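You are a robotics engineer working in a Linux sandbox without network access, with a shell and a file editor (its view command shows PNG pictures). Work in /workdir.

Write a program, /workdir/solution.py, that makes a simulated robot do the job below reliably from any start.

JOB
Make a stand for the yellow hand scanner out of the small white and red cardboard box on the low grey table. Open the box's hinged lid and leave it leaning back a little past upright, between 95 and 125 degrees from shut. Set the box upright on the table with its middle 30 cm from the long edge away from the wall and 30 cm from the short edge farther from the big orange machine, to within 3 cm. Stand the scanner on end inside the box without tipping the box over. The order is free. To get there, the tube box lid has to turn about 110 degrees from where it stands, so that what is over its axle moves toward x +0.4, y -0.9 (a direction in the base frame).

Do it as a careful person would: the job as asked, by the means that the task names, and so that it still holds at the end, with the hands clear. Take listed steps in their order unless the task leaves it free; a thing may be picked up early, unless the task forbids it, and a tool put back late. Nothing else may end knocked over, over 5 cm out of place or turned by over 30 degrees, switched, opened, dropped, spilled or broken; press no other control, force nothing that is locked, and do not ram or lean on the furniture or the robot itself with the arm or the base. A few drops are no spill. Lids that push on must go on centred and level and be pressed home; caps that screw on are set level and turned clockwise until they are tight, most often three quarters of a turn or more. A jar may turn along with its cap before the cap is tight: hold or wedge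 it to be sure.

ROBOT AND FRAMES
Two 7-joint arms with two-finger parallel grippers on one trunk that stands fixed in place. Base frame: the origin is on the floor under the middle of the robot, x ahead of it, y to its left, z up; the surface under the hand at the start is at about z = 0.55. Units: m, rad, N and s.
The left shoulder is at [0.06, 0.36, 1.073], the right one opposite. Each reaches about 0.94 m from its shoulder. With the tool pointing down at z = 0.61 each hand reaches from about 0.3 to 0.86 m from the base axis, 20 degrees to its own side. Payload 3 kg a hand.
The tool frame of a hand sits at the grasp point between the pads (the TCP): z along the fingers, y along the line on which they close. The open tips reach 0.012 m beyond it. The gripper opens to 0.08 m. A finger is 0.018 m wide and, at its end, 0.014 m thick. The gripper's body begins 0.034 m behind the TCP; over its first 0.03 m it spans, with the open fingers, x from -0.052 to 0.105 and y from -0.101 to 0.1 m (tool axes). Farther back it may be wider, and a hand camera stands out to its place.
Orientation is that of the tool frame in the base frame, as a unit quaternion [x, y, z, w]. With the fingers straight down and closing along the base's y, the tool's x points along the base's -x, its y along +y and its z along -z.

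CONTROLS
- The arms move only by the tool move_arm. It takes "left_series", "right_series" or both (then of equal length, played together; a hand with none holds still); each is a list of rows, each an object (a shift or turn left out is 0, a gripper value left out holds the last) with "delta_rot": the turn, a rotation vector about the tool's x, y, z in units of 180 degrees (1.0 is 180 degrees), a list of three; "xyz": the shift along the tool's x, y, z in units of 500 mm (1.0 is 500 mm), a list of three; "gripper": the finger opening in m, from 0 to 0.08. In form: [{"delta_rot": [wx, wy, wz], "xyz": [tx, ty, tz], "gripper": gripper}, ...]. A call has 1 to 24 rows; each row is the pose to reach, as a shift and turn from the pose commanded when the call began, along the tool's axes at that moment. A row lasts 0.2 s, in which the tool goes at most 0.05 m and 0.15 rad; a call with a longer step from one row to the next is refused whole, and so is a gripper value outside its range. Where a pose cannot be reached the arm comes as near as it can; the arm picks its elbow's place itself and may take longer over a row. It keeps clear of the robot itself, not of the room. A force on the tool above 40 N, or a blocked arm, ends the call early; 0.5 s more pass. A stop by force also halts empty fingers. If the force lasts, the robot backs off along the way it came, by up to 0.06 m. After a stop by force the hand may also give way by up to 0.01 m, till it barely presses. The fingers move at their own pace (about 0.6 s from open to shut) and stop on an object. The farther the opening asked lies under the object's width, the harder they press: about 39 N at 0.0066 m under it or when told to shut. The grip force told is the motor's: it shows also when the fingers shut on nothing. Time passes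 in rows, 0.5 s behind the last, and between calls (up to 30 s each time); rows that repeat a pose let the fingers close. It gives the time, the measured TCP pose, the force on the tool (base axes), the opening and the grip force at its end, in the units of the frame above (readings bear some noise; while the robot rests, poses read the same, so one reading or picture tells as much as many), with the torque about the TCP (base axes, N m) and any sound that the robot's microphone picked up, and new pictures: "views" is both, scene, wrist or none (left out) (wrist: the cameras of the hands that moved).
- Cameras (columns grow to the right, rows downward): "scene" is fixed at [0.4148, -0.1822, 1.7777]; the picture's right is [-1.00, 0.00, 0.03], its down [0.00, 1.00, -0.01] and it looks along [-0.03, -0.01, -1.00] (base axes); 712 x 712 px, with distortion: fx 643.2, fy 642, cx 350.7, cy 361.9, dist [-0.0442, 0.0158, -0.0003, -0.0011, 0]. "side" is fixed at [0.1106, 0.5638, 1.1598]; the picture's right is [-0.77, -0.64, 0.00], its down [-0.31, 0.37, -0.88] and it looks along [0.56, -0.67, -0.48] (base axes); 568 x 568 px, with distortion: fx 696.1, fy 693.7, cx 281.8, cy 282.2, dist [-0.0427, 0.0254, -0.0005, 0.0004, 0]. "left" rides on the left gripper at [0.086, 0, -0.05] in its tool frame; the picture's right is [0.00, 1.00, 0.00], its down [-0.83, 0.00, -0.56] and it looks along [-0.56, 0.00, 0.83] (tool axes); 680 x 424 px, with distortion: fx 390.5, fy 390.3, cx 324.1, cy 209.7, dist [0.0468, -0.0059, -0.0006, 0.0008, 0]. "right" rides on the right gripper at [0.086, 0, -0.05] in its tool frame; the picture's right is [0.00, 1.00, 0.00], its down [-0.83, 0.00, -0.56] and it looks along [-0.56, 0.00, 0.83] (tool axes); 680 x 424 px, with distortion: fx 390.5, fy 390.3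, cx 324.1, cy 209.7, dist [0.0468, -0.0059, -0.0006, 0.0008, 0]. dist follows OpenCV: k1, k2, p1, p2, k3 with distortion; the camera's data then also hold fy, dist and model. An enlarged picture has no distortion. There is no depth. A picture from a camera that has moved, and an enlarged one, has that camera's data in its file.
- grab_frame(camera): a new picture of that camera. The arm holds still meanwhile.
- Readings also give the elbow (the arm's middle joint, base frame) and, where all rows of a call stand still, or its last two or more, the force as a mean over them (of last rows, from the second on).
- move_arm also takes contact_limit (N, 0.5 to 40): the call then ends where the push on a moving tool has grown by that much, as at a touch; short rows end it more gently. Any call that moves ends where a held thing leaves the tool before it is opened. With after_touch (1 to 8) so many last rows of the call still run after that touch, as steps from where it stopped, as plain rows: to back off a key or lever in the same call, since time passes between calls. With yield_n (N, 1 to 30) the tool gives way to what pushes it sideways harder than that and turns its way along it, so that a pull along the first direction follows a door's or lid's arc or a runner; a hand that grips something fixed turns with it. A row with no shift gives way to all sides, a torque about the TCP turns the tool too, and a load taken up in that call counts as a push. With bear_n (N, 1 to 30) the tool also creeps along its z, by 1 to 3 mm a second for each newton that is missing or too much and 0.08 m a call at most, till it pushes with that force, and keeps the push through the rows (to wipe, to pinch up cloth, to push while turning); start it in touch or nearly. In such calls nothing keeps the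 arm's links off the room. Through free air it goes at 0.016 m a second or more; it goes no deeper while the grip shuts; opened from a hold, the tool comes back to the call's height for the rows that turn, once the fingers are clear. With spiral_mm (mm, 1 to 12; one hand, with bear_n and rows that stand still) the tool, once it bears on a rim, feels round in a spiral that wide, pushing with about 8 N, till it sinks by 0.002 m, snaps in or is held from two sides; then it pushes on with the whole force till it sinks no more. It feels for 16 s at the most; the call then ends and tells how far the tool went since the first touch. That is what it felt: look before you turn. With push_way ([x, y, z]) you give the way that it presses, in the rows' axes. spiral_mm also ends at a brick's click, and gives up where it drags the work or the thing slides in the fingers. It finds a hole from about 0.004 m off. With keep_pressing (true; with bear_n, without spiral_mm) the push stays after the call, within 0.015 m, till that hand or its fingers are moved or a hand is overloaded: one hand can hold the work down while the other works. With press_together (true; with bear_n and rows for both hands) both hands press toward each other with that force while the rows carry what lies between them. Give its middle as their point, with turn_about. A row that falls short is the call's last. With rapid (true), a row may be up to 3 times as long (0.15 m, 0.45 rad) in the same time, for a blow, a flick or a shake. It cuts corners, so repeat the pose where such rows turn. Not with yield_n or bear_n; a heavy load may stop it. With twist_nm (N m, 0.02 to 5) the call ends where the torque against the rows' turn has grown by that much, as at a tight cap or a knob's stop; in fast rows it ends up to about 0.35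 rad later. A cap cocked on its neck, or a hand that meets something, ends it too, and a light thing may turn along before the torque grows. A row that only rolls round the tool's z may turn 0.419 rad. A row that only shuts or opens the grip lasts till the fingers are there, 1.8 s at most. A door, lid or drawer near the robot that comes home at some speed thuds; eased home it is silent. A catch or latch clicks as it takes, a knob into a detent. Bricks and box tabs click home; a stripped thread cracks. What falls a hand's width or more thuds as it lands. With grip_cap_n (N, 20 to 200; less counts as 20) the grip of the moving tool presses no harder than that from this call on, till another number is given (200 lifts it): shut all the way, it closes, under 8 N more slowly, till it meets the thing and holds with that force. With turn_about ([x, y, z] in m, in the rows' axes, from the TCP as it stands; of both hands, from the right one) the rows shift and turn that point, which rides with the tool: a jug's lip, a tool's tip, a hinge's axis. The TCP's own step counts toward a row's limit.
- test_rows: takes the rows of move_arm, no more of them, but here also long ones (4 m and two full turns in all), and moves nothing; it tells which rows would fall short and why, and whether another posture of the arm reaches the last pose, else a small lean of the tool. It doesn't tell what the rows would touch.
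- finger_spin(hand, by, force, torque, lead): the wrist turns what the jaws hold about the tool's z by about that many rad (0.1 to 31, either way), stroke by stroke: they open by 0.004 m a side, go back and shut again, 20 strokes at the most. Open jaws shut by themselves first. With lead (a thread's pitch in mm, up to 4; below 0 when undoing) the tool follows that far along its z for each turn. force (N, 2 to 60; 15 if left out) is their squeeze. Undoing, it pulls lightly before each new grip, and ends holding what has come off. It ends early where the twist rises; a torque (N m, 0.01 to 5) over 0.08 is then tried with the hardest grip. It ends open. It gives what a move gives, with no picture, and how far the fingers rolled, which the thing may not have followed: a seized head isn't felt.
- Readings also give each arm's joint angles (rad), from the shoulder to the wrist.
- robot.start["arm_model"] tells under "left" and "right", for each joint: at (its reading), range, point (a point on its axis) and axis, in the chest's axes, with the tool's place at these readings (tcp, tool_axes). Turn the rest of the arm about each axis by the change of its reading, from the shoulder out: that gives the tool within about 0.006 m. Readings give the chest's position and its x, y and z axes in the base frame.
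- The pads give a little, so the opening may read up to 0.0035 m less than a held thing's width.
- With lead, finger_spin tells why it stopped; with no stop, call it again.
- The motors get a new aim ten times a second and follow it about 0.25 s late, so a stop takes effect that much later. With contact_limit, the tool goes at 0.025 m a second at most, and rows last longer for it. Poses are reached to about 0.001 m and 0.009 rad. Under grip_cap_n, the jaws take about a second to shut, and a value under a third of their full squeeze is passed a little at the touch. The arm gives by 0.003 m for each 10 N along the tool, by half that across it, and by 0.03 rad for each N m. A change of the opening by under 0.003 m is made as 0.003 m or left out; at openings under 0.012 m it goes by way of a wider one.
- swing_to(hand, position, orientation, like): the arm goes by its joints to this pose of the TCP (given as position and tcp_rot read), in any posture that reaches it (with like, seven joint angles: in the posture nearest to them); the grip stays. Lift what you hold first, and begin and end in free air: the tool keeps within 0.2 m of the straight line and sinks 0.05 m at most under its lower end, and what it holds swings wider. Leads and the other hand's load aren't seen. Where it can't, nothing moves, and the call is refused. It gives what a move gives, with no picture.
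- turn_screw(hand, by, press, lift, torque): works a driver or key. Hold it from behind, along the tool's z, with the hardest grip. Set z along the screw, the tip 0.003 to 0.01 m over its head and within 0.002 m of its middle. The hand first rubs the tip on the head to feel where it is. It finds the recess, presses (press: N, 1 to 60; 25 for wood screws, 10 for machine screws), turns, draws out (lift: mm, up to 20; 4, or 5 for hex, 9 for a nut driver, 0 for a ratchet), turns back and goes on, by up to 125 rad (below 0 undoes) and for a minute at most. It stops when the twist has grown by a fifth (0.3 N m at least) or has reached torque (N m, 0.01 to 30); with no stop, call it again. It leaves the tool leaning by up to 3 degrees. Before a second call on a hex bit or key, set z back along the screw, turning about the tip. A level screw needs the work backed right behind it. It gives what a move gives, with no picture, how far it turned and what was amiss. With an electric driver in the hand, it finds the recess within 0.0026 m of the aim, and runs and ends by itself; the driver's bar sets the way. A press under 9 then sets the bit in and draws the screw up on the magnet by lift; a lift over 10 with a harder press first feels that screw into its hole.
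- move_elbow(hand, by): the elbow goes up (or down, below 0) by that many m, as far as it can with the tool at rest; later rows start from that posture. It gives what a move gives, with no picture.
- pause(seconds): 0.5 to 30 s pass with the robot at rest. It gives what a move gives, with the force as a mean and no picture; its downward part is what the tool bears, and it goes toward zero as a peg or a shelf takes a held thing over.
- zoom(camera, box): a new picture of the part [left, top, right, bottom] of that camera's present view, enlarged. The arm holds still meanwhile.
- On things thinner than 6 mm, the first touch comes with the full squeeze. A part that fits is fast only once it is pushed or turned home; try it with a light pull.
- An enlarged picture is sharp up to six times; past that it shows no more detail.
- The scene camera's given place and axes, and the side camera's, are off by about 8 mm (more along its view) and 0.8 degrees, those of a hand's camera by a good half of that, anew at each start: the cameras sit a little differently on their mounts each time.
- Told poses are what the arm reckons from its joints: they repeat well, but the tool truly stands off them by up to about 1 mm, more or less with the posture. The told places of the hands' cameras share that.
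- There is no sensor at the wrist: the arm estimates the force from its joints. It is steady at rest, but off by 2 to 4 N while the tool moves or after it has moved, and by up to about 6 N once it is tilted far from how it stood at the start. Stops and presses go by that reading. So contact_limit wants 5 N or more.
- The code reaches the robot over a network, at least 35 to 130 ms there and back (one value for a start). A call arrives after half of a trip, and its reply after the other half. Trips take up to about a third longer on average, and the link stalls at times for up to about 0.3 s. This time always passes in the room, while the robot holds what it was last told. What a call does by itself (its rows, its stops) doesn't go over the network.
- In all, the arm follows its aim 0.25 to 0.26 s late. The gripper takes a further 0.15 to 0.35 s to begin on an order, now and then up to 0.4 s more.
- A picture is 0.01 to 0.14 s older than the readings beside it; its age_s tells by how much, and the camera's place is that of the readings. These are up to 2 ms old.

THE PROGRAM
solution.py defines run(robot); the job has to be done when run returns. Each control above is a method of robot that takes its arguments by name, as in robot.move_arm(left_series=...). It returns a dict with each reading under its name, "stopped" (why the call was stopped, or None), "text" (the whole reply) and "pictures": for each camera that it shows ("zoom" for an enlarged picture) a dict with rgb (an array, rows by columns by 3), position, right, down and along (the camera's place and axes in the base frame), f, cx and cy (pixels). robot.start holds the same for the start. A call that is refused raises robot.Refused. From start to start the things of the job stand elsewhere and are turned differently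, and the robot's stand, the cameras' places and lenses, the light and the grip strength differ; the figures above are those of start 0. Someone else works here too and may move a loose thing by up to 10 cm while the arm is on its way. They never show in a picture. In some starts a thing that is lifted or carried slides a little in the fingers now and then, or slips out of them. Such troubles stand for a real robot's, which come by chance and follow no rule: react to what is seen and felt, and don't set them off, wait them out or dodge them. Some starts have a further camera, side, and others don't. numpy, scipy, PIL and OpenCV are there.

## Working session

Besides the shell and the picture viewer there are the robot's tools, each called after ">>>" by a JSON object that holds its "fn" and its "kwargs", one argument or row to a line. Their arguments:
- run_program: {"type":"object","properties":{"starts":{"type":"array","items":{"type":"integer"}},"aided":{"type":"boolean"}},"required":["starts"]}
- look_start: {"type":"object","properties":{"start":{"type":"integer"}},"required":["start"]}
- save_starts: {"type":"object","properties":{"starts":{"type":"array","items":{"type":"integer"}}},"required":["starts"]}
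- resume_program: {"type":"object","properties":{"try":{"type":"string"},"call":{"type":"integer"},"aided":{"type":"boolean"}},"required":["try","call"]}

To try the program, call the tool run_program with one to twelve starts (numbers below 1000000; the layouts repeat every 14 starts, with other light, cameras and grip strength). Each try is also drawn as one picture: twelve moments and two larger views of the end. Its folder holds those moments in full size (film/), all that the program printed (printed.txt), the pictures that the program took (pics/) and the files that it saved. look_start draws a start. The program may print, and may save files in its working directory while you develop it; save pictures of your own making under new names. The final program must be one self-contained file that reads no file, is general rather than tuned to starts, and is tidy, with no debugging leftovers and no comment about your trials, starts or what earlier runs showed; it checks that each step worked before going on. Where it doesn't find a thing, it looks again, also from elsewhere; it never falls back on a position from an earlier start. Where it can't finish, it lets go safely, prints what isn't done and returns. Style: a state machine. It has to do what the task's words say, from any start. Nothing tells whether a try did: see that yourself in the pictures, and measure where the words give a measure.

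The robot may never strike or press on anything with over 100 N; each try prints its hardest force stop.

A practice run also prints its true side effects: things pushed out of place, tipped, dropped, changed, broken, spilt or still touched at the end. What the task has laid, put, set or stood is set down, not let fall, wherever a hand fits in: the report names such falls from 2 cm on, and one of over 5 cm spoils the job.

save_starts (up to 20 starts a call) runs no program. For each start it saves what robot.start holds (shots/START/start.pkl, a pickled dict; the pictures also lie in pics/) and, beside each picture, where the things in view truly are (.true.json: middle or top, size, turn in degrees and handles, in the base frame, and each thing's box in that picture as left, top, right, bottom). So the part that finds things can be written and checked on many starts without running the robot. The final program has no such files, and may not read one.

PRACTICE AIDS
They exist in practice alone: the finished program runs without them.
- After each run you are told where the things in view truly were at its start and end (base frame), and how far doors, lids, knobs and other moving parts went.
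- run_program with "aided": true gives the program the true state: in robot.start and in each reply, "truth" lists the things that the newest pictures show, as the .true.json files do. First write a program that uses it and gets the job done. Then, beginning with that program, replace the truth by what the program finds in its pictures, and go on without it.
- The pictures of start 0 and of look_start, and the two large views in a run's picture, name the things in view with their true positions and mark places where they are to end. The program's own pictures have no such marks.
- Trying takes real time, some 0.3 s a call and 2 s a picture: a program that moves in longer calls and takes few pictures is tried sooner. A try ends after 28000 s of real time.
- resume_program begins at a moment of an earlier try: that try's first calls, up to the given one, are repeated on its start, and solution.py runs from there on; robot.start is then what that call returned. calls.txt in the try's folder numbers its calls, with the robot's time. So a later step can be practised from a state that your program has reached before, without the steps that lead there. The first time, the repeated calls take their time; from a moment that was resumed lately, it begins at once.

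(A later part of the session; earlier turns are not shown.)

View /workdir/view/m.png

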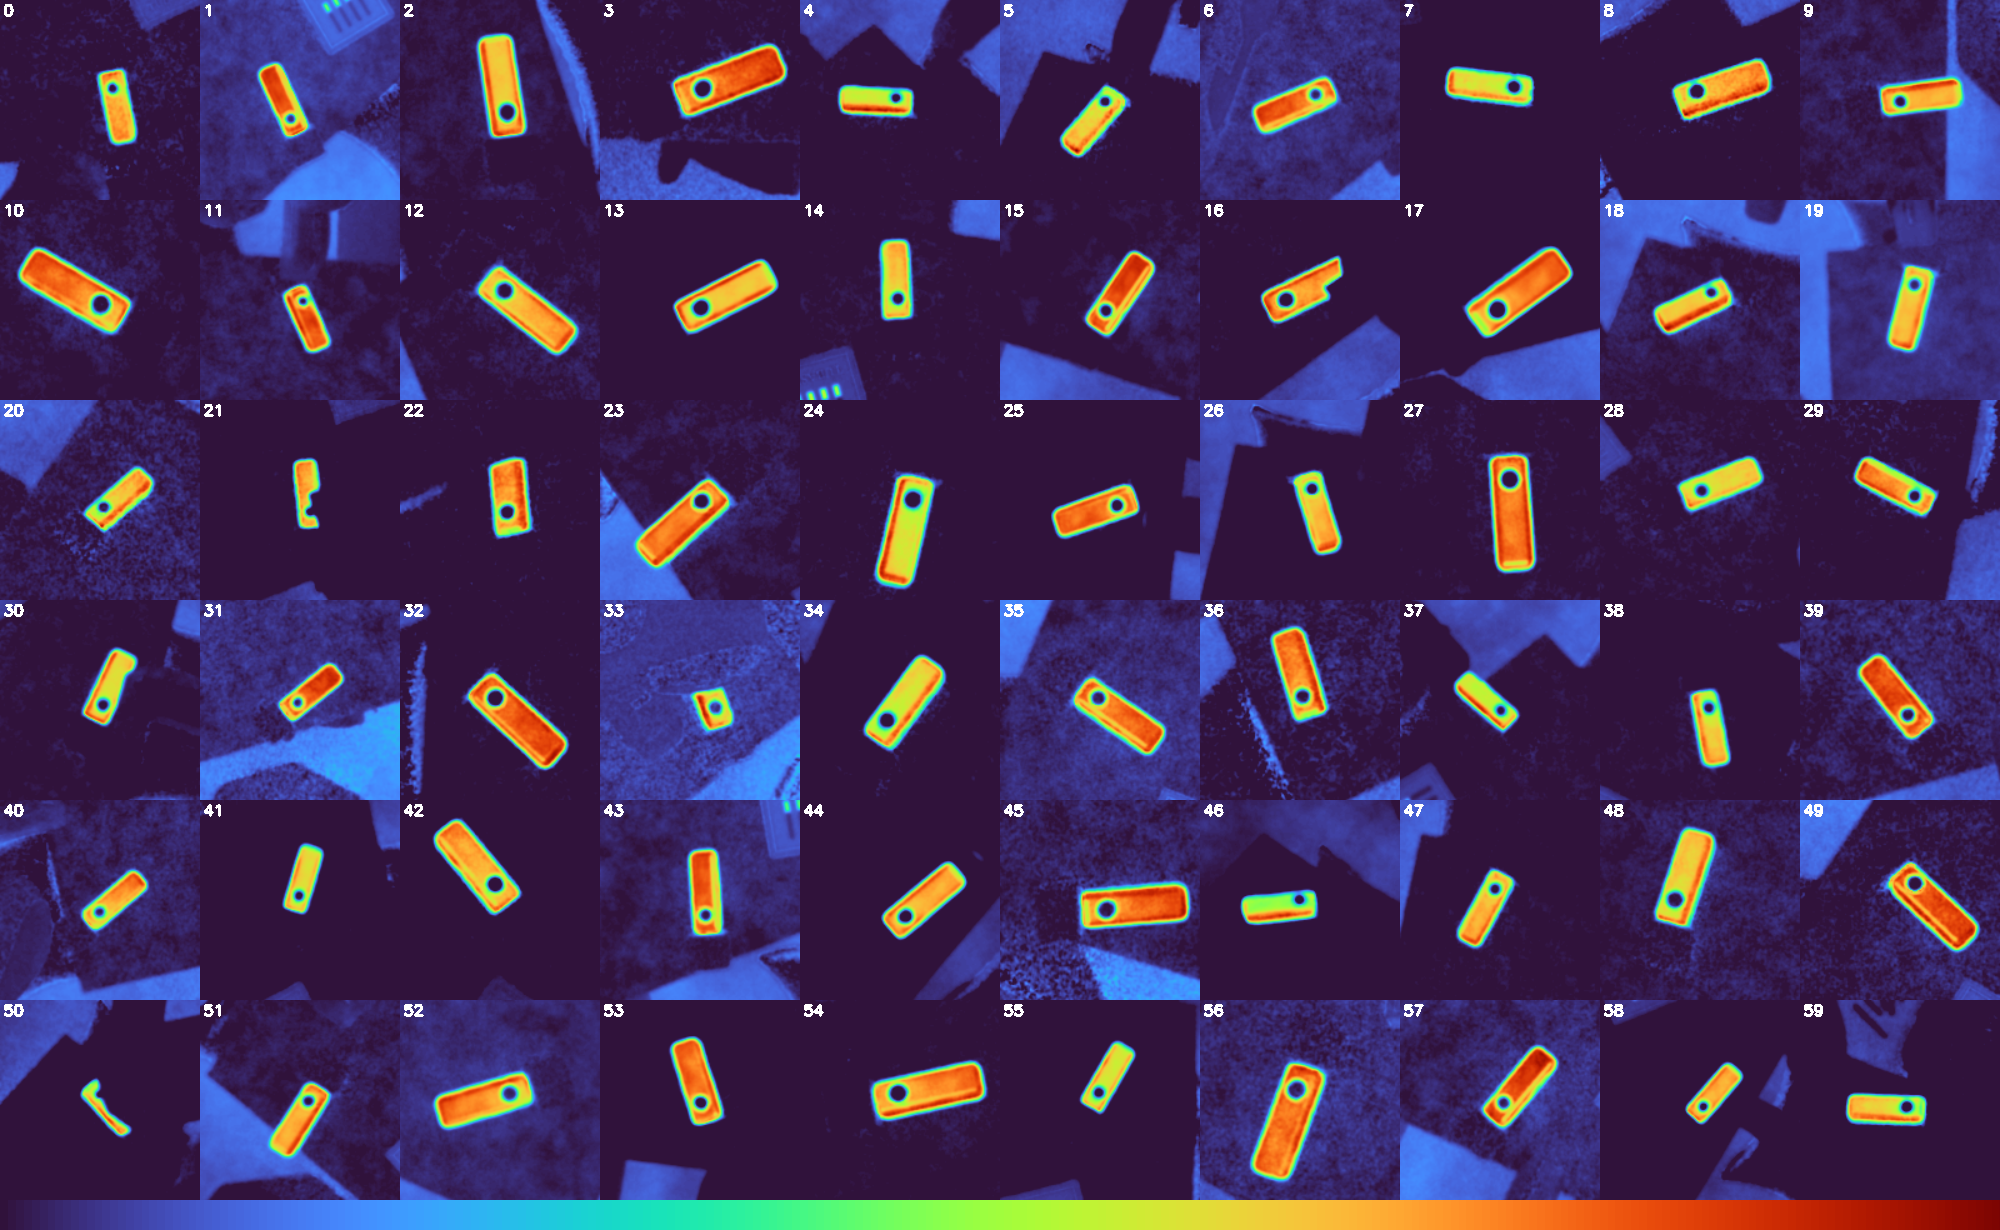

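```bash
cd /workdir && ls -la . src dev runs && cat src/a_head.py src/b_things.py
```

```text
.:
total 44
drwxr-xr-x  9 agent agent 4096 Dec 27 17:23 .
drwxr-xr-x 22 root  root  4096 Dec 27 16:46 ..
drwxr-xr-x  2 agent agent 4096 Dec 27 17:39 dev
drwxr-xr-x  2 agent agent 4096 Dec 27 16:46 pics
drwxr-xr-x  6 agent agent 4096 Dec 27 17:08 runs
drwxr-xr-x 62 agent agent 4096 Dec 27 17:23 shots
-rw-r--r--  1 agent agent 6192 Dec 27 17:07 solution.py
drwxr-xr-x  2 agent agent 4096 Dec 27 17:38 src
drwxr-xr-x  3 agent agent 4096 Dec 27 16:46 start0
drwxr-xr-x  2 agent agent 4096 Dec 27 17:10 view

dev:
total 68
drwxr-xr-x 2 agent agent 4096 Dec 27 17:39 .
drwxr-xr-x 9 agent agent 4096 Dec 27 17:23 ..
-rw-r--r-- 1 agent agent  874 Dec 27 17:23 common.py
-rw-r--r-- 1 agent agent 1399 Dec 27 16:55 exp1.py
-rw-r--r-- 1 agent agent 1568 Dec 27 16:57 exp2.py
-rw-r--r-- 1 agent agent 2271 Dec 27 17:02 exp3.py
-rw-r--r-- 1 agent agent 2767 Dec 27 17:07 exp4.py
-rw-r--r-- 1 agent agent 2591 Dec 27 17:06 kin0.py
-rw-r--r-- 1 agent agent 3425 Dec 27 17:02 lib0.py
-rw-r--r-- 1 agent agent 2155 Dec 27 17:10 meas1.py
-rw-r--r-- 1 agent agent  594 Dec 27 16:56 mont.py
-rw-r--r-- 1 agent agent  176 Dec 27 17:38 mount10.npy
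-rw-r--r-- 1 agent agent 1993 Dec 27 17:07 ov.py
-rw-r--r-- 1 agent agent 1052 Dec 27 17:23 t_box.py
-rw-r--r-- 1 agent agent 1044 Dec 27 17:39 t_col.py
-rw-r--r-- 1 agent agent 1427 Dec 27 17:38 t_sc.py
-rw-r--r-- 1 agent agent 1042 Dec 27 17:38 t_sc2.py

runs:
total 24
drwxr-xr-x 6 agent agent 4096 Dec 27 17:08 .
drwxr-xr-x 9 agent agent 4096 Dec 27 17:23 ..
drwxr-xr-x 4 agent agent 4096 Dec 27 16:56 002_start10
drwxr-xr-x 4 agent agent 4096 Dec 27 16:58 003_start10
drwxr-xr-x 4 agent agent 4096 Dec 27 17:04 004_start10
drwxr-xr-x 4 agent agent 4096 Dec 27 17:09 005_start10

src:
total 32
drwxr-xr-x 2 agent agent 4096 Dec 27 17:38 .
drwxr-xr-x 9 agent agent 4096 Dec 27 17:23 ..
-rw-r--r-- 1 agent agent 2249 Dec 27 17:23 a_head.py
-rw-r--r-- 1 agent agent 1650 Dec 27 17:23 b_things.py
-rw-r--r-- 1 agent agent 7807 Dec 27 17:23 c_vision.py
-rw-r--r-- 1 agent agent 5467 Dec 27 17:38 d_vision2.py
"""Make a stand for the hand scanner out of the tube box.

A state machine looks at the table, decides what is still to do and does it:
it lifts the lid by its lip, carries the box by one wall to its place, and
stands the scanner on its head inside. Each step is checked with the cameras.
"""

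from dataclasses import dataclass, replace
from itertools import product

import cv2
import numpy as np
from scipy.optimize import least_squares
from scipy.spatial.transform import Rotation

DEG = np.pi / 180
UP = np.array([0.0, 0.0, 1.0])

# What the job asks for.
GOAL_FROM_EDGES = 0.30
LID_GOAL = 110 * DEG

# Sizes of the things, in m.
TABLE_Z = 0.55
TABLE_DEPTH, TABLE_LENGTH = 0.60, 0.86
BOX_WIDTH, BOX_DEPTH, BOX_HEIGHT, CARD = 0.112, 0.108, 0.095, 0.0025
LID_LENGTH = 0.111
RIM_Z = TABLE_Z + BOX_HEIGHT
SCANNER_LENGTH = 0.16


# --------------------------------------------------------------------------
# Geometry
# --------------------------------------------------------------------------

def unit(v):
    return np.asarray(v, float) / np.linalg.norm(v)


def heading(angle):
    return np.array([np.cos(angle), np.sin(angle), 0.0])


def azimuth(v):
    return np.arctan2(v[1], v[0])


def wrap(angle):
    return (angle + np.pi) % (2 * np.pi) - np.pi


def turn(vector):
    return Rotation.from_rotvec(vector).as_matrix()


def turn_vector(matrix):
    return Rotation.from_matrix(matrix).as_rotvec()


@dataclass(frozen=True)
class Pose:
    """A place and three axes (columns); `a @ b` is b carried by a."""

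    p: np.ndarray
    R: np.ndarray

    def __matmul__(self, other):
        return Pose(self.p + self.R @ other.p, self.R @ other.R)

    def inverse(self):
        return Pose(-self.R.T @ self.p, self.R.T)

    def carry(self, points):
        return np.asarray(points) @ self.R.T + self.p

    def local(self, points):
        return (np.asarray(points) - self.p) @ self.R

    def shifted(self, shift):
        return Pose(self.p + shift, self.R)

    def nudged(self, six):
        """Shifted and turned along its own axes."""
        return self @ Pose(np.asarray(six[:3], float), turn(six[3:]))

    def gap(self, other):
        return np.linalg.norm(other.p - self.p), np.linalg.norm(turn_vector(self.R.T @ other.R))


# --------------------------------------------------------------------------
# The things
# --------------------------------------------------------------------------

@dataclass(frozen=True)
class Box:
    """The upright box: its middle, the way its printed front faces, and its lid's angle."""

    x: float
    y: float
    facing: float
    lid: float

    @property
    def foot(self):
        """At the middle of its bottom, with x out of the front."""
        return Pose(np.array([self.x, self.y, TABLE_Z]), turn(UP * self.facing))

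    def lid_at(self, angle):
        """On the hinge, with x along the lid toward its lip and z out of its top."""
        return self.foot.nudged([-BOX_DEPTH / 2, 0, BOX_HEIGHT, 0, -angle, 0])

    def plus(self, four):
        return Box(*(np.array([self.x, self.y, self.facing, self.lid]) + four))


def rounded_block(middle, half, radius):
    """Points whose hull is a block with rounded edges."""
    ways = np.array([unit(w) for w in product((0, 1), repeat=3) if any(w)])
    corner = np.array(half) - radius + radius * ways
    return np.vstack([corner * signs for signs in product((-1, 1), repeat=3)]) + middle


# The scanner's frame lies at its middle: x toward the head, z out of the button's side.
HANDLE_MIDDLE, HANDLE_HALF = np.array([-0.025, 0, -0.004]), (0.055, 0.019, 0.014)
HEAD_MIDDLE, HEAD_HALF = np.array([0.055, 0, 0]), (0.025, 0.030, 0.018)
HANDLE = rounded_block(HANDLE_MIDDLE, HANDLE_HALF, 0.007)
HEAD = rounded_block(HEAD_MIDDLE, HEAD_HALF, 0.008)
BUTTON = np.array([[0.005, 0, z] + 0.010 * heading(a * DEG)
                   for z in (0.010, 0.017) for a in range(0, 360, 30)])
```

```bash
cd /workdir && cat src/c_vision.py src/d_vision2.py
```

```text
# --------------------------------------------------------------------------
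# Vision
# --------------------------------------------------------------------------

class View:
    """An undistorted picture and the pose of its camera."""

    def __init__(self, picture, mount=np.zeros(6)):
        self.focal = np.array([picture["f"], picture.get("fy", picture["f"])])
        self.centre = np.array([picture["cx"], picture["cy"]])
        lens = np.array([[self.focal[0], 0, self.centre[0]],
                         [0, self.focal[1], self.centre[1]], [0, 0, 1]])
        rgb = np.asarray(picture["rgb"], np.float32)
        self.size = np.array(rgb.shape[1::-1])
        maps = cv2.initUndistortRectifyMap(lens, np.array(picture.get("dist", [0.0] * 5), float),
                                           None, lens, tuple(self.size), cv2.CV_32FC1)
        self.rgb = cv2.remap(rgb, *maps, cv2.INTER_LINEAR, borderMode=cv2.BORDER_REPLICATE)
        axes = np.column_stack([picture[k] for k in ("right", "down", "along")])
        self.told = Pose(np.array(picture["position"], float), turn(turn_vector(axes)))
        self.remount(mount)

    def remount(self, mount):
        """Correct the told pose by how the camera truly sits on its mount."""
        self.pose = self.told.nudged(mount)

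    def pixels(self, points):
        local = self.pose.local(points)
        return local[..., :2] / np.maximum(local[..., 2:], 0.01) * self.focal + self.centre

    def shows(self, pixels, border=4):
        return np.all((pixels > border) & (pixels < self.size - 1 - border), axis=-1)

    def on_level(self, pixels, z):
        """Where the rays through these pixels meet the height z."""
        flat = (np.asarray(pixels) - self.centre) / self.focal
        rays = np.concatenate([flat, np.ones_like(flat[..., :1])], -1) @ self.pose.R.T
        return self.pose.p + rays * (z - self.pose.p[2]) / np.minimum(rays[..., 2:], -0.01)

    def scale(self, point):
        """Pixels to the metre at that point."""
        return self.focal[0] / max(self.pose.local(point)[2], 0.05)


def blur(image, sigma):
    return cv2.GaussianBlur(image, (0, 0), sigma)


def sample(image, pixels):
    return cv2.remap(image, pixels.astype(np.float32), None, cv2.INTER_LINEAR,
                     borderMode=cv2.BORDER_REPLICATE)


def draw_print(n=500):
    """The print on both faces of the lid: a frame, four tubes and the name under them."""
    cream, red, white, orange = (215, 213, 190), (110, 50, 46), (220, 222, 206), (172, 115, 55)
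    patches = [(0.05, 0.05, 0.95, 0.95, red), (0.067, 0.067, 0.933, 0.933, cream),
               (0.16, 0.732, 0.836, 0.835, (170, 143, 128))]
    for left in (0.24, 0.39, 0.54, 0.69):
        patches += [(left, 0.157, left + 0.07, 0.48, red),
                    (left + 0.006, 0.164, left + 0.064, 0.48, white),
                    (left, 0.48, left + 0.07, 0.62, orange)]
    image = np.full((n, n, 3), cream, np.float32)
    for left, top, right, bottom, colour in patches:
        image[round(top * n):round(bottom * n), round(left * n):round(right * n)] = colour
    return image


PRINT = draw_print()


def print_points(box, eye, n):
    """An n by n grid over that face of the lid which is turned to the eye."""
    lid = box.lid_at(box.lid)
    across, down = np.meshgrid(*2 * [(np.arange(n) + 0.5) / n])
    outer = lid.local(eye)[2] > 0
    return lid.carry(np.dstack([(down if outer else 1 - down) * LID_LENGTH,
                                (across - 0.5) * BOX_WIDTH, np.full((n, n), CARD * outer)]))


def light_and_warmth(rgb):
    """Two channels in which a shadow or a colour cast is a mere offset."""
    log = np.log(rgb + 12)
    return np.dstack([log[..., 1], 2 * (log[..., 0] - log[..., 2])])


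def print_pattern(patch, sigma):
    """The detail in a patch of the lid's size, free of shading."""
    return light_and_warmth(blur(patch, sigma)) - light_and_warmth(blur(patch, 4 * sigma))


def print_errors(view, box, sigma, n=64):
    """How the picture differs from the print of a lid that stands so; 0 where it is out of view."""
    pixels = view.pixels(print_points(box, view.pose.p, n))
    shown = view.shows(pixels, 0)[..., None]
    seen = print_pattern(sample(view.rgb, pixels), sigma) * shown
    drawn = print_pattern(cv2.resize(PRINT, (n, n), interpolation=cv2.INTER_AREA), sigma)
    seen *= np.sqrt(np.mean((drawn * shown) ** 2) / (np.mean(seen ** 2) + 1e-9))
    return ((seen - drawn)[::2, ::2] / drawn.std()).ravel()


def print_match(view, box):
    """1 for a perfect likeness, about 0 for none."""
    return 1 - np.mean(print_errors(view, box, 1.5) ** 2) / 2


def minimise(errors, steps, loss_scale, loss="soft_l1"):
    """The change, in multiples of about `steps`, that makes the errors least."""
    steps = np.asarray(steps, float)

    def slopes(x):
        return np.column_stack([errors((x + d) * steps) - errors((x - d) * steps)
                                for d in 0.25 * np.eye(len(steps))]) / 0.5

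    return steps * least_squares(lambda x: errors(x * steps), np.zeros(len(steps)), slopes,
                                 loss=loss, f_scale=loss_scale, max_nfev=20, ftol=1e-4).x


def fit_box(view, box, lid_known):
    free = np.eye(4)[:3 if lid_known else 4]
    for sigma in (3.0, 1.5):
        change = minimise(lambda x: print_errors(view, box.plus(x @ free), sigma),
                          free @ [0.001, 0.001, 0.02, 0.02], 1.0)
        box = box.plus(change @ free)
    return box


def find_box(view, around, reach, facings, lids, n=12):
    """Seek the lid's print with the box within `reach` of a point: the best box and its match."""
    steps = np.arange(-reach, reach + 0.001, 0.006)
    places = np.array([[around[0] + x, around[1] + y, 0] for x in steps for y in steps])
    places = places[view.shows(view.pixels(places + UP * RIM_Z), -60)]
    if not len(places):
        return None, 0.0
    image = light_and_warmth(blur(view.rgb, 0.003 * view.scale(places.mean(0) + UP * RIM_Z)))
    drawn = light_and_warmth(cv2.resize(blur(PRINT, 6), (n, n), interpolation=cv2.INTER_AREA))
    drawn = drawn[1:-1, 1:-1].reshape(-1, 2)
    drawn = unit((drawn - drawn.mean(0)).ravel())
    shifts = (places @ view.pose.R).astype(np.float32)[:, None]
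    guesses = []
    for facing, lid in product(facings, lids):
        box = Box(0, 0, facing, lid)
        grid = print_points(box, view.pose.p - places.mean(0), n)[1:-1, 1:-1].reshape(-1, 3)
        local = shifts + view.pose.local(grid).astype(np.float32)
        pixels = local[..., :2] / np.maximum(local[..., 2:], 0.01) * view.focal + view.centre
        seen = sample(image, pixels)
        seen = (seen - seen.mean(1, keepdims=True)).reshape(len(places), -1)
        score = seen @ drawn / (np.linalg.norm(seen, axis=1) + 1.0)
        best = score.argmax()
        guesses.append((score[best], box.plus([*places[best, :2], 0, 0])))
    guesses.sort(key=lambda guess: -guess[0])
    boxes = [fit_box(view, box, len(lids) == 1) for _, box in guesses[:4]]
    box = max(boxes, key=lambda b: print_match(view, b))
    return box, print_match(view, box)


def fit_mount(views, box):
    """How a hand's camera sits on its mount, from several views of the shut box."""
    mount = np.zeros(6)
    for sigma in (3.0, 1.2):
        def errors(x):
            for view in views:
                view.remount(mount + x[:6])
            moved = box.plus([*x[6:], 0])
            usual = (mount + x[:6]) / np.repeat([0.005, 0.008], 3)
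            return np.concatenate([print_errors(v, moved, sigma) for v in views] + [usual])

        change = minimise(errors, [0.001] * 3 + [0.004] * 3 + [0.001, 0.001, 0.02], 1.0)
        mount, box = mount + change[:6], box.plus([*change[6:], 0])
    for view in views:
        view.remount(mount)
    return mount, box


def outline(pixels):
    """The sides of the hull round these pixels, as outward normals and offsets."""
    hull = pixels[cv2.convexHull(pixels.astype(np.float32), returnPoints=False)[:, 0]]
    sides = np.roll(hull, -1, 0) - hull
    normals = sides[:, ::-1] * [1, -1] / (np.linalg.norm(sides, axis=1, keepdims=True) + 1e-9)
    return normals, (normals * hull).sum(1)


def outside(view, points, pixels):
    """How far each pixel lies outside the outline of the points (below 0: inside)."""
    normals, offsets = outline(view.pixels(points))
    return (pixels @ normals.T - offsets).max(1)


def hull_mask(view, pixels):
    mask = np.zeros(view.rgb.shape[:2], np.uint8)
    hull = cv2.convexHull(np.clip(pixels, -5000, 5000).round().astype(np.int32))
    return cv2.fillConvexPoly(mask, hull, 1) > 0


def yellow_patches(view):
    """The masks of all that has the handle's colour, each with its highlights filled in."""
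    red, green, blue = np.moveaxis(blur(view.rgb, 0.7), 2, 0)
    depth = (green - blue) / (green + blue + 12) * (red > 0.95 * green) * (red < 1.7 * green)
    cores = cv2.morphologyEx((depth > 0.36).astype(np.uint8), cv2.MORPH_OPEN, np.ones((3, 3)))
    count, labels, stats, _ = cv2.connectedComponentsWithStats(cv2.dilate(cores, np.ones((5, 5))))
    patches = []
    for k in range(1, count):
        if stats[k, cv2.CC_STAT_AREA] > 300:
            yellow = (labels == k) & (depth > 0.27)
            bright = red > 0.9 * np.median(red[yellow])
            patches.append(yellow | bright & hull_mask(view, np.argwhere(yellow)[:, ::-1]))
    return patches


def border_of(view, mask):
    contours, _ = cv2.findContours(mask.astype(np.uint8), cv2.RETR_LIST, cv2.CHAIN_APPROX_NONE)
    pixels = np.vstack([c[:, 0] for c in contours]).astype(float)
    pixels = pixels[view.shows(pixels, 10)]
    return pixels[::len(pixels) // 250 + 1]


def border_errors(view, border, scanner):
    """How far, in m, the yellow's border lies from where that scanner would have it."""
    eye = scanner.local(view.pose.p)
    off = outside(view, scanner.carry(HANDLE), border)
    if eye[2] > BUTTON[:, 2].min():
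        off = np.maximum(off, -outside(view, scanner.carry(BUTTON), border))
    if eye[0] > HEAD[:, 0].min():
        off = np.maximum(off, -outside(view, scanner.carry(HEAD), border))
    return off / view.scale(scanner.p)


def fit_scanner(sights, scanner, moves):
    """Fit the scanner to (view, border) pairs by the six-vectors in `moves`, in its own axes."""
    for loss_scale in (0.004, 0.001):
        def errors(x):
            moved = scanner.nudged(x @ moves)
            return np.concatenate([border_errors(*sight, moved) for sight in sights]) / loss_scale

        scanner = scanner.nudged(minimise(errors, np.ones(len(moves)), 1.0, "cauchy") @ moves)
    return scanner


def painted(view, points):
    return hull_mask(view, view.pixels(points))


def scanner_match(view, mask, scanner):
    """How well the yellow covers the handle, with a dark head where the head should be."""
    handle, head = painted(view, scanner.carry(HANDLE)), painted(view, scanner.carry(HEAD))
    eye = scanner.local(view.pose.p)
    if eye[2] > BUTTON[:, 2].min():
        handle &= ~painted(view, scanner.carry(BUTTON))
    if eye[0] > HEAD[:, 0].min():
        handle &= ~head
    overlap = (handle & mask).sum() / (handle | mask).sum()
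    head &= ~mask
    mirrored = painted(view, scanner.carry(HEAD - [0.16, 0, 0])) & ~mask
    if min(head.sum(), mirrored.sum()) < 30:
        return overlap
    contrast = np.log((np.median(view.rgb[mirrored]) + 5) / (np.median(view.rgb[head]) + 5))
    return overlap + np.clip(0.1 * contrast, -0.03, 0.03)


def resting(axes, handle_place):
    """The scanner with these axes on the table, its handle's middle over that place."""
    middle = np.array([*(handle_place - axes @ HANDLE_MIDDLE)[:2], TABLE_Z])
    return Pose(middle - UP * (HEAD @ axes[2]).min(), axes)


def table_moves(scanner):
    """Sliding and turning on the table, as six-vectors in the scanner's axes."""
    moves = np.zeros((3, 6))
    moves[:2, :3], moves[2, 3:] = 0.001 * scanner.R[:2], 0.02 * scanner.R[2]
    return moves


def find_scanner(view, around, reach):
    """Seek the scanner on the table, whichever side is up: the best pose and its match."""
    best, best_match = None, 0.0
    for mask in yellow_patches(view):
        pixels = np.argwhere(mask)[:, ::-1]
        spots = view.on_level(pixels, TABLE_Z + 0.02)[:, :2]
        middle = spots.mean(0)
        spread, ways = np.linalg.eigh(np.cov(spots.T))
        border = border_of(view, mask)
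        if (np.linalg.norm(middle - around[:2]) > reach or len(border) < 30
                or not 0.006 < np.sqrt(spread[0]) < 0.03):
            continue
        along = azimuth(ways[:, 1])
        guesses = [resting(turn(UP * (along + end)) @ turn([roll * DEG, 0, 0]), [*middle, 0])
                   for roll in (0, 90, 180, 270) for end in (0, np.pi)]
        high = view.on_level(pixels.mean(0), TABLE_Z + 0.105)
        guesses += [resting(turn(UP * yaw * DEG) @ turn([0, 90 * DEG, 0]), high)
                    for yaw in range(0, 360, 90)]
        for guess in guesses:
            scanner = fit_scanner([(view, border)], guess, table_moves(guess))
            match = scanner_match(view, mask, scanner) + 0.02 * (scanner.R[2, 2] > 0.9)
            if match > best_match:
                best, best_match = scanner, match
    return best, best_match
```

```bash
cd /workdir && cat dev/common.py dev/kin0.py dev/t_sc2.py dev/t_sc.py dev/lib0.py dev/exp4.py
```

```text
import pickle,json,glob,time,sys
import numpy as np
from PIL import Image
np.set_printoptions(precision=4,suppress=True,linewidth=200)
def load_src(ns,parts='abcdefghij'):
    code=''.join(open(f).read() for f in sorted(glob.glob('/workdir/src/*.py')) if f.split('/')[-1][0] in parts)
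    open('/tmp/_all.py','w').write(code)
    exec(compile(code,'/tmp/_all.py','exec'),ns)
def truth_of(i):
    th={}
    for k in (i%14,i%14+14,i%14+28,i%14+42,i):
        for f in sorted(glob.glob(f'/workdir/shots/{k}/pics/*.true.json')):
            for t in json.load(open(f))['things']: th[t['name']]=t
    return th
def start_of(i): return pickle.load(open(f'/workdir/shots/{i}/start.pkl','rb'))
def pic_of(path):
    p={k:np.array(v) if isinstance(v,list) else v for k,v in json.load(open(path[:-4]+'.json')).items()}
    p['rgb']=np.array(Image.open(path).convert('RGB')); return p
import numpy as np, pickle
from scipy.spatial.transform import Rotation as Rot
class Chain:
    def __init__(s,start,hand):
        m=start['arm_model'][hand]
        C=np.array(start['chest axes']).T; o=np.array(start['chest position'])
        s.q0=np.array(m['at']); s.lo,s.hi=np.array(m['range']).T
        s.pt=np.array(m['point'])@C.T+o; s.ax=np.array(m['axis'])@C.T; s.ax/=np.linalg.norm(s.ax,axis=1)[:,None]
        s.tcp=C@m['tcp']+o; s.R=Rot.from_matrix(C@np.array(m['tool_axes']).T).as_matrix()
    def links(s,q):
        q=np.atleast_2d(q); R=np.broadcast_to(np.eye(3),(len(q),3,3)); t=np.zeros((len(q),3)); Rs=[];ts=[]
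        for j in range(7):
            r=Rot.from_rotvec((q[:,j]-s.q0[j])[:,None]*s.ax[j]).as_matrix()
            t=t+np.einsum('nij,nj->ni',R,s.pt[j]-r@s.pt[j]); R=R@r; Rs.append(R); ts.append(t)
        return np.stack(Rs,1),np.stack(ts,1)
    def fk(s,q):
        R,t=s.links(q); p=R[:,6]@s.tcp+t[:,6]
        ax=np.einsum('nkij,kj->nki',R,s.ax); pt=np.einsum('nkij,kj->nki',R,s.pt)+t
        J=np.concatenate([np.cross(ax,p[:,None]-pt),ax],2).transpose(0,2,1)
        return p,R[:,6]@s.R,J
    def track(s,q,p1,R1,n=30):
        p0,R0,_=s.fk(q); p0=p0[0];R0=R0[0]; w=Rot.from_matrix(R1@R0.T).as_rotvec()
        for k in range(1,n+1):
            P=p0+(p1-p0)*k/n; RR=Rot.from_rotvec(w*k/n).as_matrix()@R0
            for _ in range(2):
                p,R,J=s.fk(q); e=np.r_[P-p[0],Rot.from_matrix(RR@R[0].T).as_rotvec()]
                q=q+np.linalg.pinv(J[0])@e
        return q
if __name__=='__main__':
    np.set_printoptions(precision=3,suppress=True)
    st=pickle.load(open('shots/10/start.pkl','rb'))
    c=Chain(st,'left')
    seq=[st['left_joint angles'],[0.138, 1.21, 0.298, 1.463, 1.141, 0.522, 0.824],[0.176, 1.162, 0.3, 1.478, 1.131, 0.51, 0.892],[0.414, 1.141, 0.258, 1.29, 1.016, 0.501, 1.255]]
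    seq2=[st['left_joint angles'],[0.267, 1.162, 0.213, 1.496, 0.817, 0.394, 1.227],[0.438, 1.154, 0.047, 1.461, 0.667, 0.433, 1.497],[0.602, 1.183, -0.119, 1.384, 0.513, 0.531, 1.763],[0.829, 1.422, -0.412, 0.88, 0.522, 0.92, 2.072],[0.956, 1.241, -0.387, 1.269, 0.557, 0.74, 2.026],[1.031, 1.393, -0.531, 1.018, 0.689, 0.892, 2.093],[0.995, 1.37, -0.459, 1.026, 0.607, 0.866, 1.316]]
    for S in (seq,seq2):
      for a,b in zip(S,S[1:]):
        p,R,_=c.fk(np.array(b)); print(p[0],np.array(b),c.track(np.array(a),p[0],R[0])-b)
    for h in ('left','right'):
        c=Chain(st,h); R,t=c.links(np.zeros(7)); print(h); print(np.einsum('kij,kj->ki',R[0],c.pt)+t[0]); print(np.einsum('kij,kj->ki',R[0],c.ax)); print(c.fk(np.zeros(7))[:2])
from common import *
load_src(globals())
tiles=[]
for i in range(60):
    st=start_of(i); th=truth_of(i); ts=th['hand scanner']; line=f'{i:2d}'
    for cam in ('scene','side'):
        if cam not in st['pictures']: continue
        v=View(st['pictures'][cam]); t=time.time(); s,m=find_scanner(v,np.array([0.55,0]),0.5)
        if s is None: line+=f' | {cam} none'
        else: line+=f" | {cam} {np.round((s.p-ts['centre'])*1000)} {wrap(azimuth(s.R[:,0])-ts['yaw']*DEG)/DEG:.0f} up {s.R[2,2]:.0f} m {m:.2f}"
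        if cam=='scene':
            im=v.rgb.astype(np.uint8).copy()
            for mask in yellow_patches(v):
                for p in border_of(v,mask).astype(int): im[p[1],p[0]]=(255,0,0)
            u=np.clip(v.pixels(np.array(ts['centre'])).astype(int),80,v.size-80)
            tile=cv2.resize(im[u[1]-80:u[1]+80,u[0]-80:u[0]+80],(200,200)); cv2.putText(tile,str(i),(3,15),0,0.5,(255,0,0),2); tiles.append(tile)
    print(line)
Image.fromarray(np.vstack([np.hstack(tiles[k:k+10]) for k in range(0,60,10)])).save('view/m.png')
from common import *
load_src(globals())
D=pickle.load(open('runs/005_start10/data4.pkl','rb'))
views=[View(d[1]) for d in D if d[0]=='lid']
mount,b=fit_mount(views[:3],Box(0.677,-0.039,1.64,0)); np.save('dev/mount10.npy',mount)
S=[]; ims=[]
for d in D:
    if d[0] in('sc','table','pre','at'):
        v=View(d[1],mount); t=time.time(); s,m=find_scanner(v,np.array([0.45,0]),0.2)
        print(d[0],s.p,azimuth(s.R[:,0])/DEG,s.R[2],m,time.time()-t)
        mask=max(yellow_patches(v),key=np.sum); S.append((v,border_of(v,mask)))
        im=v.rgb.astype(np.uint8).copy()
        for P in (HANDLE,HEAD,BUTTON): cv2.polylines(im,[cv2.convexHull((v.pixels(s.carry(P))*16).astype(np.int32))],True,(0,255,255),1,cv2.LINE_AA,4)
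        for p in S[-1][1].astype(int): im[p[1],p[0]]=(255,0,0)
        ims.append(im)
Image.fromarray(np.vstack([np.hstack(ims[:3]),np.hstack(ims[3:6])])).save('view/m.png')
s0=Pose(np.array([0.446,0.013,0.568]),turn(UP*-141*DEG))
def setp(x):
    global HANDLE,BUTTON
    HANDLE=rounded_block(np.array([-0.025,0,-0.004+x[3]]),np.array([0.055,0.019,0.014])+x[4:7],0.007+x[7])
    BUTTON=np.array([[0.005+x[8],0,z]+(0.010+x[9])*heading(a*DEG) for z in (0.010+x[3]+x[6],0.017+x[10]) for a in range(0,360,30)])
    return s0.nudged([x[0],x[1],0,0,0,x[2]*20])
x=minimise(lambda x:(lambda s:np.concatenate([border_errors(v,b,s) for v,b in S[:4]+S[5:6]]))(setp(x))/0.0005,[0.001]*11,1.0,'cauchy')
print(x*1000)
import numpy as np, cv2, pickle, time
from scipy.spatial.transform import Rotation as Rot

def unit(v):
    v=np.asarray(v,float); return v/np.linalg.norm(v)
def frame(z,y):
    z=unit(z); y=np.asarray(y,float); y=unit(y-z*(y@z)); return np.column_stack([np.cross(y,z),y,z])
def frame_zx(z,x):
    z=unit(z); x=np.asarray(x,float); x=unit(x-z*(x@z)); return np.column_stack([x,np.cross(z,x),z])
UP=np.array([0,0,1.])
class Bot:
    def __init__(s,robot):
        s.r=robot; s.last=robot.start; s.n=0
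        s.cmd={h:s.meas(h) for h in ('left','right')}
    def pose(s,h): return s.cmd[h]
    def meas(s,h):
        return np.array(s.last[h+'_position']), Rot.from_quat(s.last[h+'_tcp_rot']).as_matrix()
    def rows(s,h,way,step=0.04,turn=0.12,grip=None):
        p0,R0=s.pose(h); p,R=p0,R0; out=[]
        for p1,R1 in way:
            p1=np.asarray(p1,float)
            if R1 is None: R1=R
            w=Rot.from_matrix(R.T@R1).as_rotvec()
            n=max(1,int(np.ceil(max(np.linalg.norm(p1-p)/step,np.linalg.norm(w)/turn))))
            for k in range(1,n+1):
                out.append((p+(p1-p)*k/n,R@Rot.from_rotvec(w*k/n).as_matrix()))
            p,R=p1,R1
        return out
    def play(s,h,poses,grip=None,**kw):
        for i in range(0,len(poses),24):
            p0,R0=s.pose(h); rows=[]
            for p,R in poses[i:i+24]:
                r={'xyz':(R0.T@(p-p0)/0.5).tolist(),'delta_rot':(Rot.from_matrix(R0.T@R).as_rotvec()/np.pi).tolist()}
                if grip is not None: r['gripper']=grip
                rows.append(r)
            s.last=s.r.move_arm(**{h+'_series':rows},**kw)
            if s.last['stopped']:
                print('stopped',s.last['stopped']); s.cmd[h]=s.meas(h); break
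            s.cmd[h]=(p,R)
        return s.last
    def move(s,h,way,step=0.04,turn=0.12,grip=None,**kw):
        return s.play(h,s.rows(h,way,step,turn),grip,**kw)
    def swing(s,h,p,R,like=None):
        kw={} if like is None else {'like':list(map(float,like))}
        s.last=s.r.swing_to(hand=h,position=list(map(float,p)),orientation=Rot.from_matrix(R).as_quat().tolist(),**kw)
        s.cmd[h]=(np.array(p,float),R)
        return s.last
    def state(s,h,tag=''):
        l=s.last
        print(tag,h,'t',l['time'],'p',l[h+'_position'],'err',np.round((s.meas(h)[0]-s.cmd[h][0])*1000,1),'F',l[h+'_wrist_force'],'w',l[h+'_grip_width'],l[h+'_grip_force'],'q',l[h+'_joint angles'],'stop',l['stopped'])
def thing(rep,name):
    for t in rep['truth'] if isinstance(rep['truth'],list) else rep['truth']['things']:
        if t['name']==name: return t
def project(pic,P):
    d=np.asarray(P,float)-pic['position']
    x=d@pic['right']/(d@pic['along']); y=d@pic['down']/(d@pic['along'])
    return np.array([pic['f']*x+pic['cx'],pic.get('fy',pic['f'])*y+pic['cy']])
def zoom_at(b,cam,pic,P,half):
    u=project(pic,P); H,W=pic['rgb'].shape[:2]
    cx=float(np.clip(u[0],half,W-half)); cy=float(np.clip(u[1],half,H-half))
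    return b.r.zoom(camera=cam,box=[cx-half,cy-half,cx+half,cy+half])

def show(b,tag,cam='side',key='box'):
    r=b.r.grab_frame(camera=cam)
    print(tag,[(t['name'],t['centre'],t.get('yaw'),t.get('tilt'),t.get('now')) for t in r['truth'] if key in t['name'] and 'centre' in t])
    return r
def boxpose(rep):
    box=thing(rep,'tube box'); c=np.array(box['centre']); yaw=np.radians(box['yaw'])
    f=np.array([np.sin(yaw),-np.cos(yaw),0]); c[2]=0.645
    return c,f,np.cross(UP,f)
CAMP=np.array([0.086,0,-0.05]); CAMD=unit([-0.5632,0,0.8264])
def view_pose(target,dist,az,down):
    """camera looks at target, heading az (deg), pitched down by down (deg)"""
    az,down=np.radians([az,down]); hd=np.array([np.cos(az),np.sin(az),0])
    al=hd*np.cos(down)-UP*np.sin(down); y=np.cross(UP,hd)
    Rc=frame(al,y); R=Rc@frame(CAMD,[0,1,0]).T
    return np.asarray(target)-al*dist-R@CAMP,R
DATA=[]
def keep(b,tag,r,cam,h='left'):
    DATA.append((tag,r['pictures'][cam],b.meas(h),r.get('truth')))
    pickle.dump(DATA,open('data4.pkl','wb'))
def run(robot):
    b=Bot(robot); h='left'
    b.move('right',[([0.42,-0.45,0.9],None)])
    c,f,a=boxpose(robot.start); sc=thing(robot.start,'hand scanner'); s=np.array(sc['centre']); y=np.radians(sc['yaw']); u=np.array([np.cos(y),np.sin(y),0])
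    for az,down,dist in ((-30,60,0.25),(30,65,0.25),(-90,65,0.25),(-86,88,0.19)):
        r=b.move(h,[view_pose(c,dist,az,down)],views='wrist'); b.state(h); keep(b,'lid',r,h)
    r=zoom_at(b,h,r['pictures'][h],c,140); keep(b,'lidzoom',r,'zoom')
    for az,down,dist in ((-50,88,0.22),(-50,50,0.25),(20,60,0.25),(-110,60,0.25)):
        r=b.move(h,[view_pose(s,dist,az,down)],views='wrist'); b.state(h); keep(b,'sc',r,h)
    r=b.move(h,[view_pose([0.42,0.03,0.55],0.5,-30,85)],views='wrist'); b.state(h); keep(b,'table',r,h)
    t=np.radians(45); L=0.022
    R=frame_zx(u*np.sin(t)-UP*np.cos(t),UP); g=s-u*(0.08-L); g[2]=0.568
    b.move(h,[(g+UP*0.15,R)]); b.state(h)
    r=b.move(h,[(g+UP*0.06,R)],views='wrist'); b.state(h); keep(b,'pre',r,h)
    r=b.move(h,[(g,R)],step=0.015,views='wrist'); b.state(h); keep(b,'at',r,h); show(b,'at',key='scanner')
    r=b.move(h,[(g,R)],grip=0.0,views='wrist'); b.state(h); keep(b,'shut',r,h); show(b,'shut',key='scanner')
    r=b.move(h,[(g+UP*0.04,R)],step=0.015,views='wrist'); b.state(h); keep(b,'lift',r,h); r=show(b,'lift',key='scanner'); zoom_at(b,'side',r['pictures']['side'],g,110)
    b.last=robot.pause(seconds=3); b.state(h); show(b,'lift2',key='scanner')
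    H=unit([-0.7,-0.7,0]); R2=frame_zx(-UP*np.sin(t)-H*np.cos(t),-UP); g2=np.array([0.48,0.0,0.55+0.16-L])
    r=b.move(h,[(g2+UP*0.03,R2)],step=0.015,turn=0.08,views='wrist'); b.state(h); keep(b,'turned',r,h); r=show(b,'turned',key='scanner'); zoom_at(b,'side',r['pictures']['side'],g2-UP*0.04,110)
    r=b.move(h,[(g2-UP*0.01,R2)],step=0.004,contact_limit=6,views='wrist'); b.state(h); keep(b,'down',r,h); show(b,'down',key='scanner')
    p,R2=b.pose(h)
    r=b.move(h,[(p,R2)],grip=0.07); b.state(h); show(b,'open',key='scanner')
    r=b.move(h,[(p-R2[:,2]*0.08,R2)],step=0.015,views='wrist'); keep(b,'off',r,h); r=show(b,'off',key='scanner'); zoom_at(b,'side',r['pictures']['side'],g2-UP*0.04,110)
    robot.pause(seconds=5); show(b,'later',key='scanner')
```

```bash
cd /workdir && sed -i 's/(depth > 0.36)/(depth > 0.27)/; s/(labels == k) & (depth > 0.27)/(labels == k) \& (depth > 0.21)/' src/d_vision2.py && PYTHONPATH=dev timeout 560 python3 dev/t_sc2.py
```

```text
Traceback (most recent call last):
  File "/workdir/dev/t_sc2.py", line 2, in <module>
    load_src(globals())
    ~~~~~~~~^^^^^^^^^^^
  File "/workdir/dev/common.py", line 8, in load_src
    exec(compile(code,'/tmp/_all.py','exec'),ns)
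    ~~~~^^^^^^^^^^^^^^^^^^^^^^^^^^^^^^^^^^^^^^^^
  File "/tmp/_all.py", line 11, in <module>
    import cv2
ModuleNotFoundError: No module named 'cv2'
```

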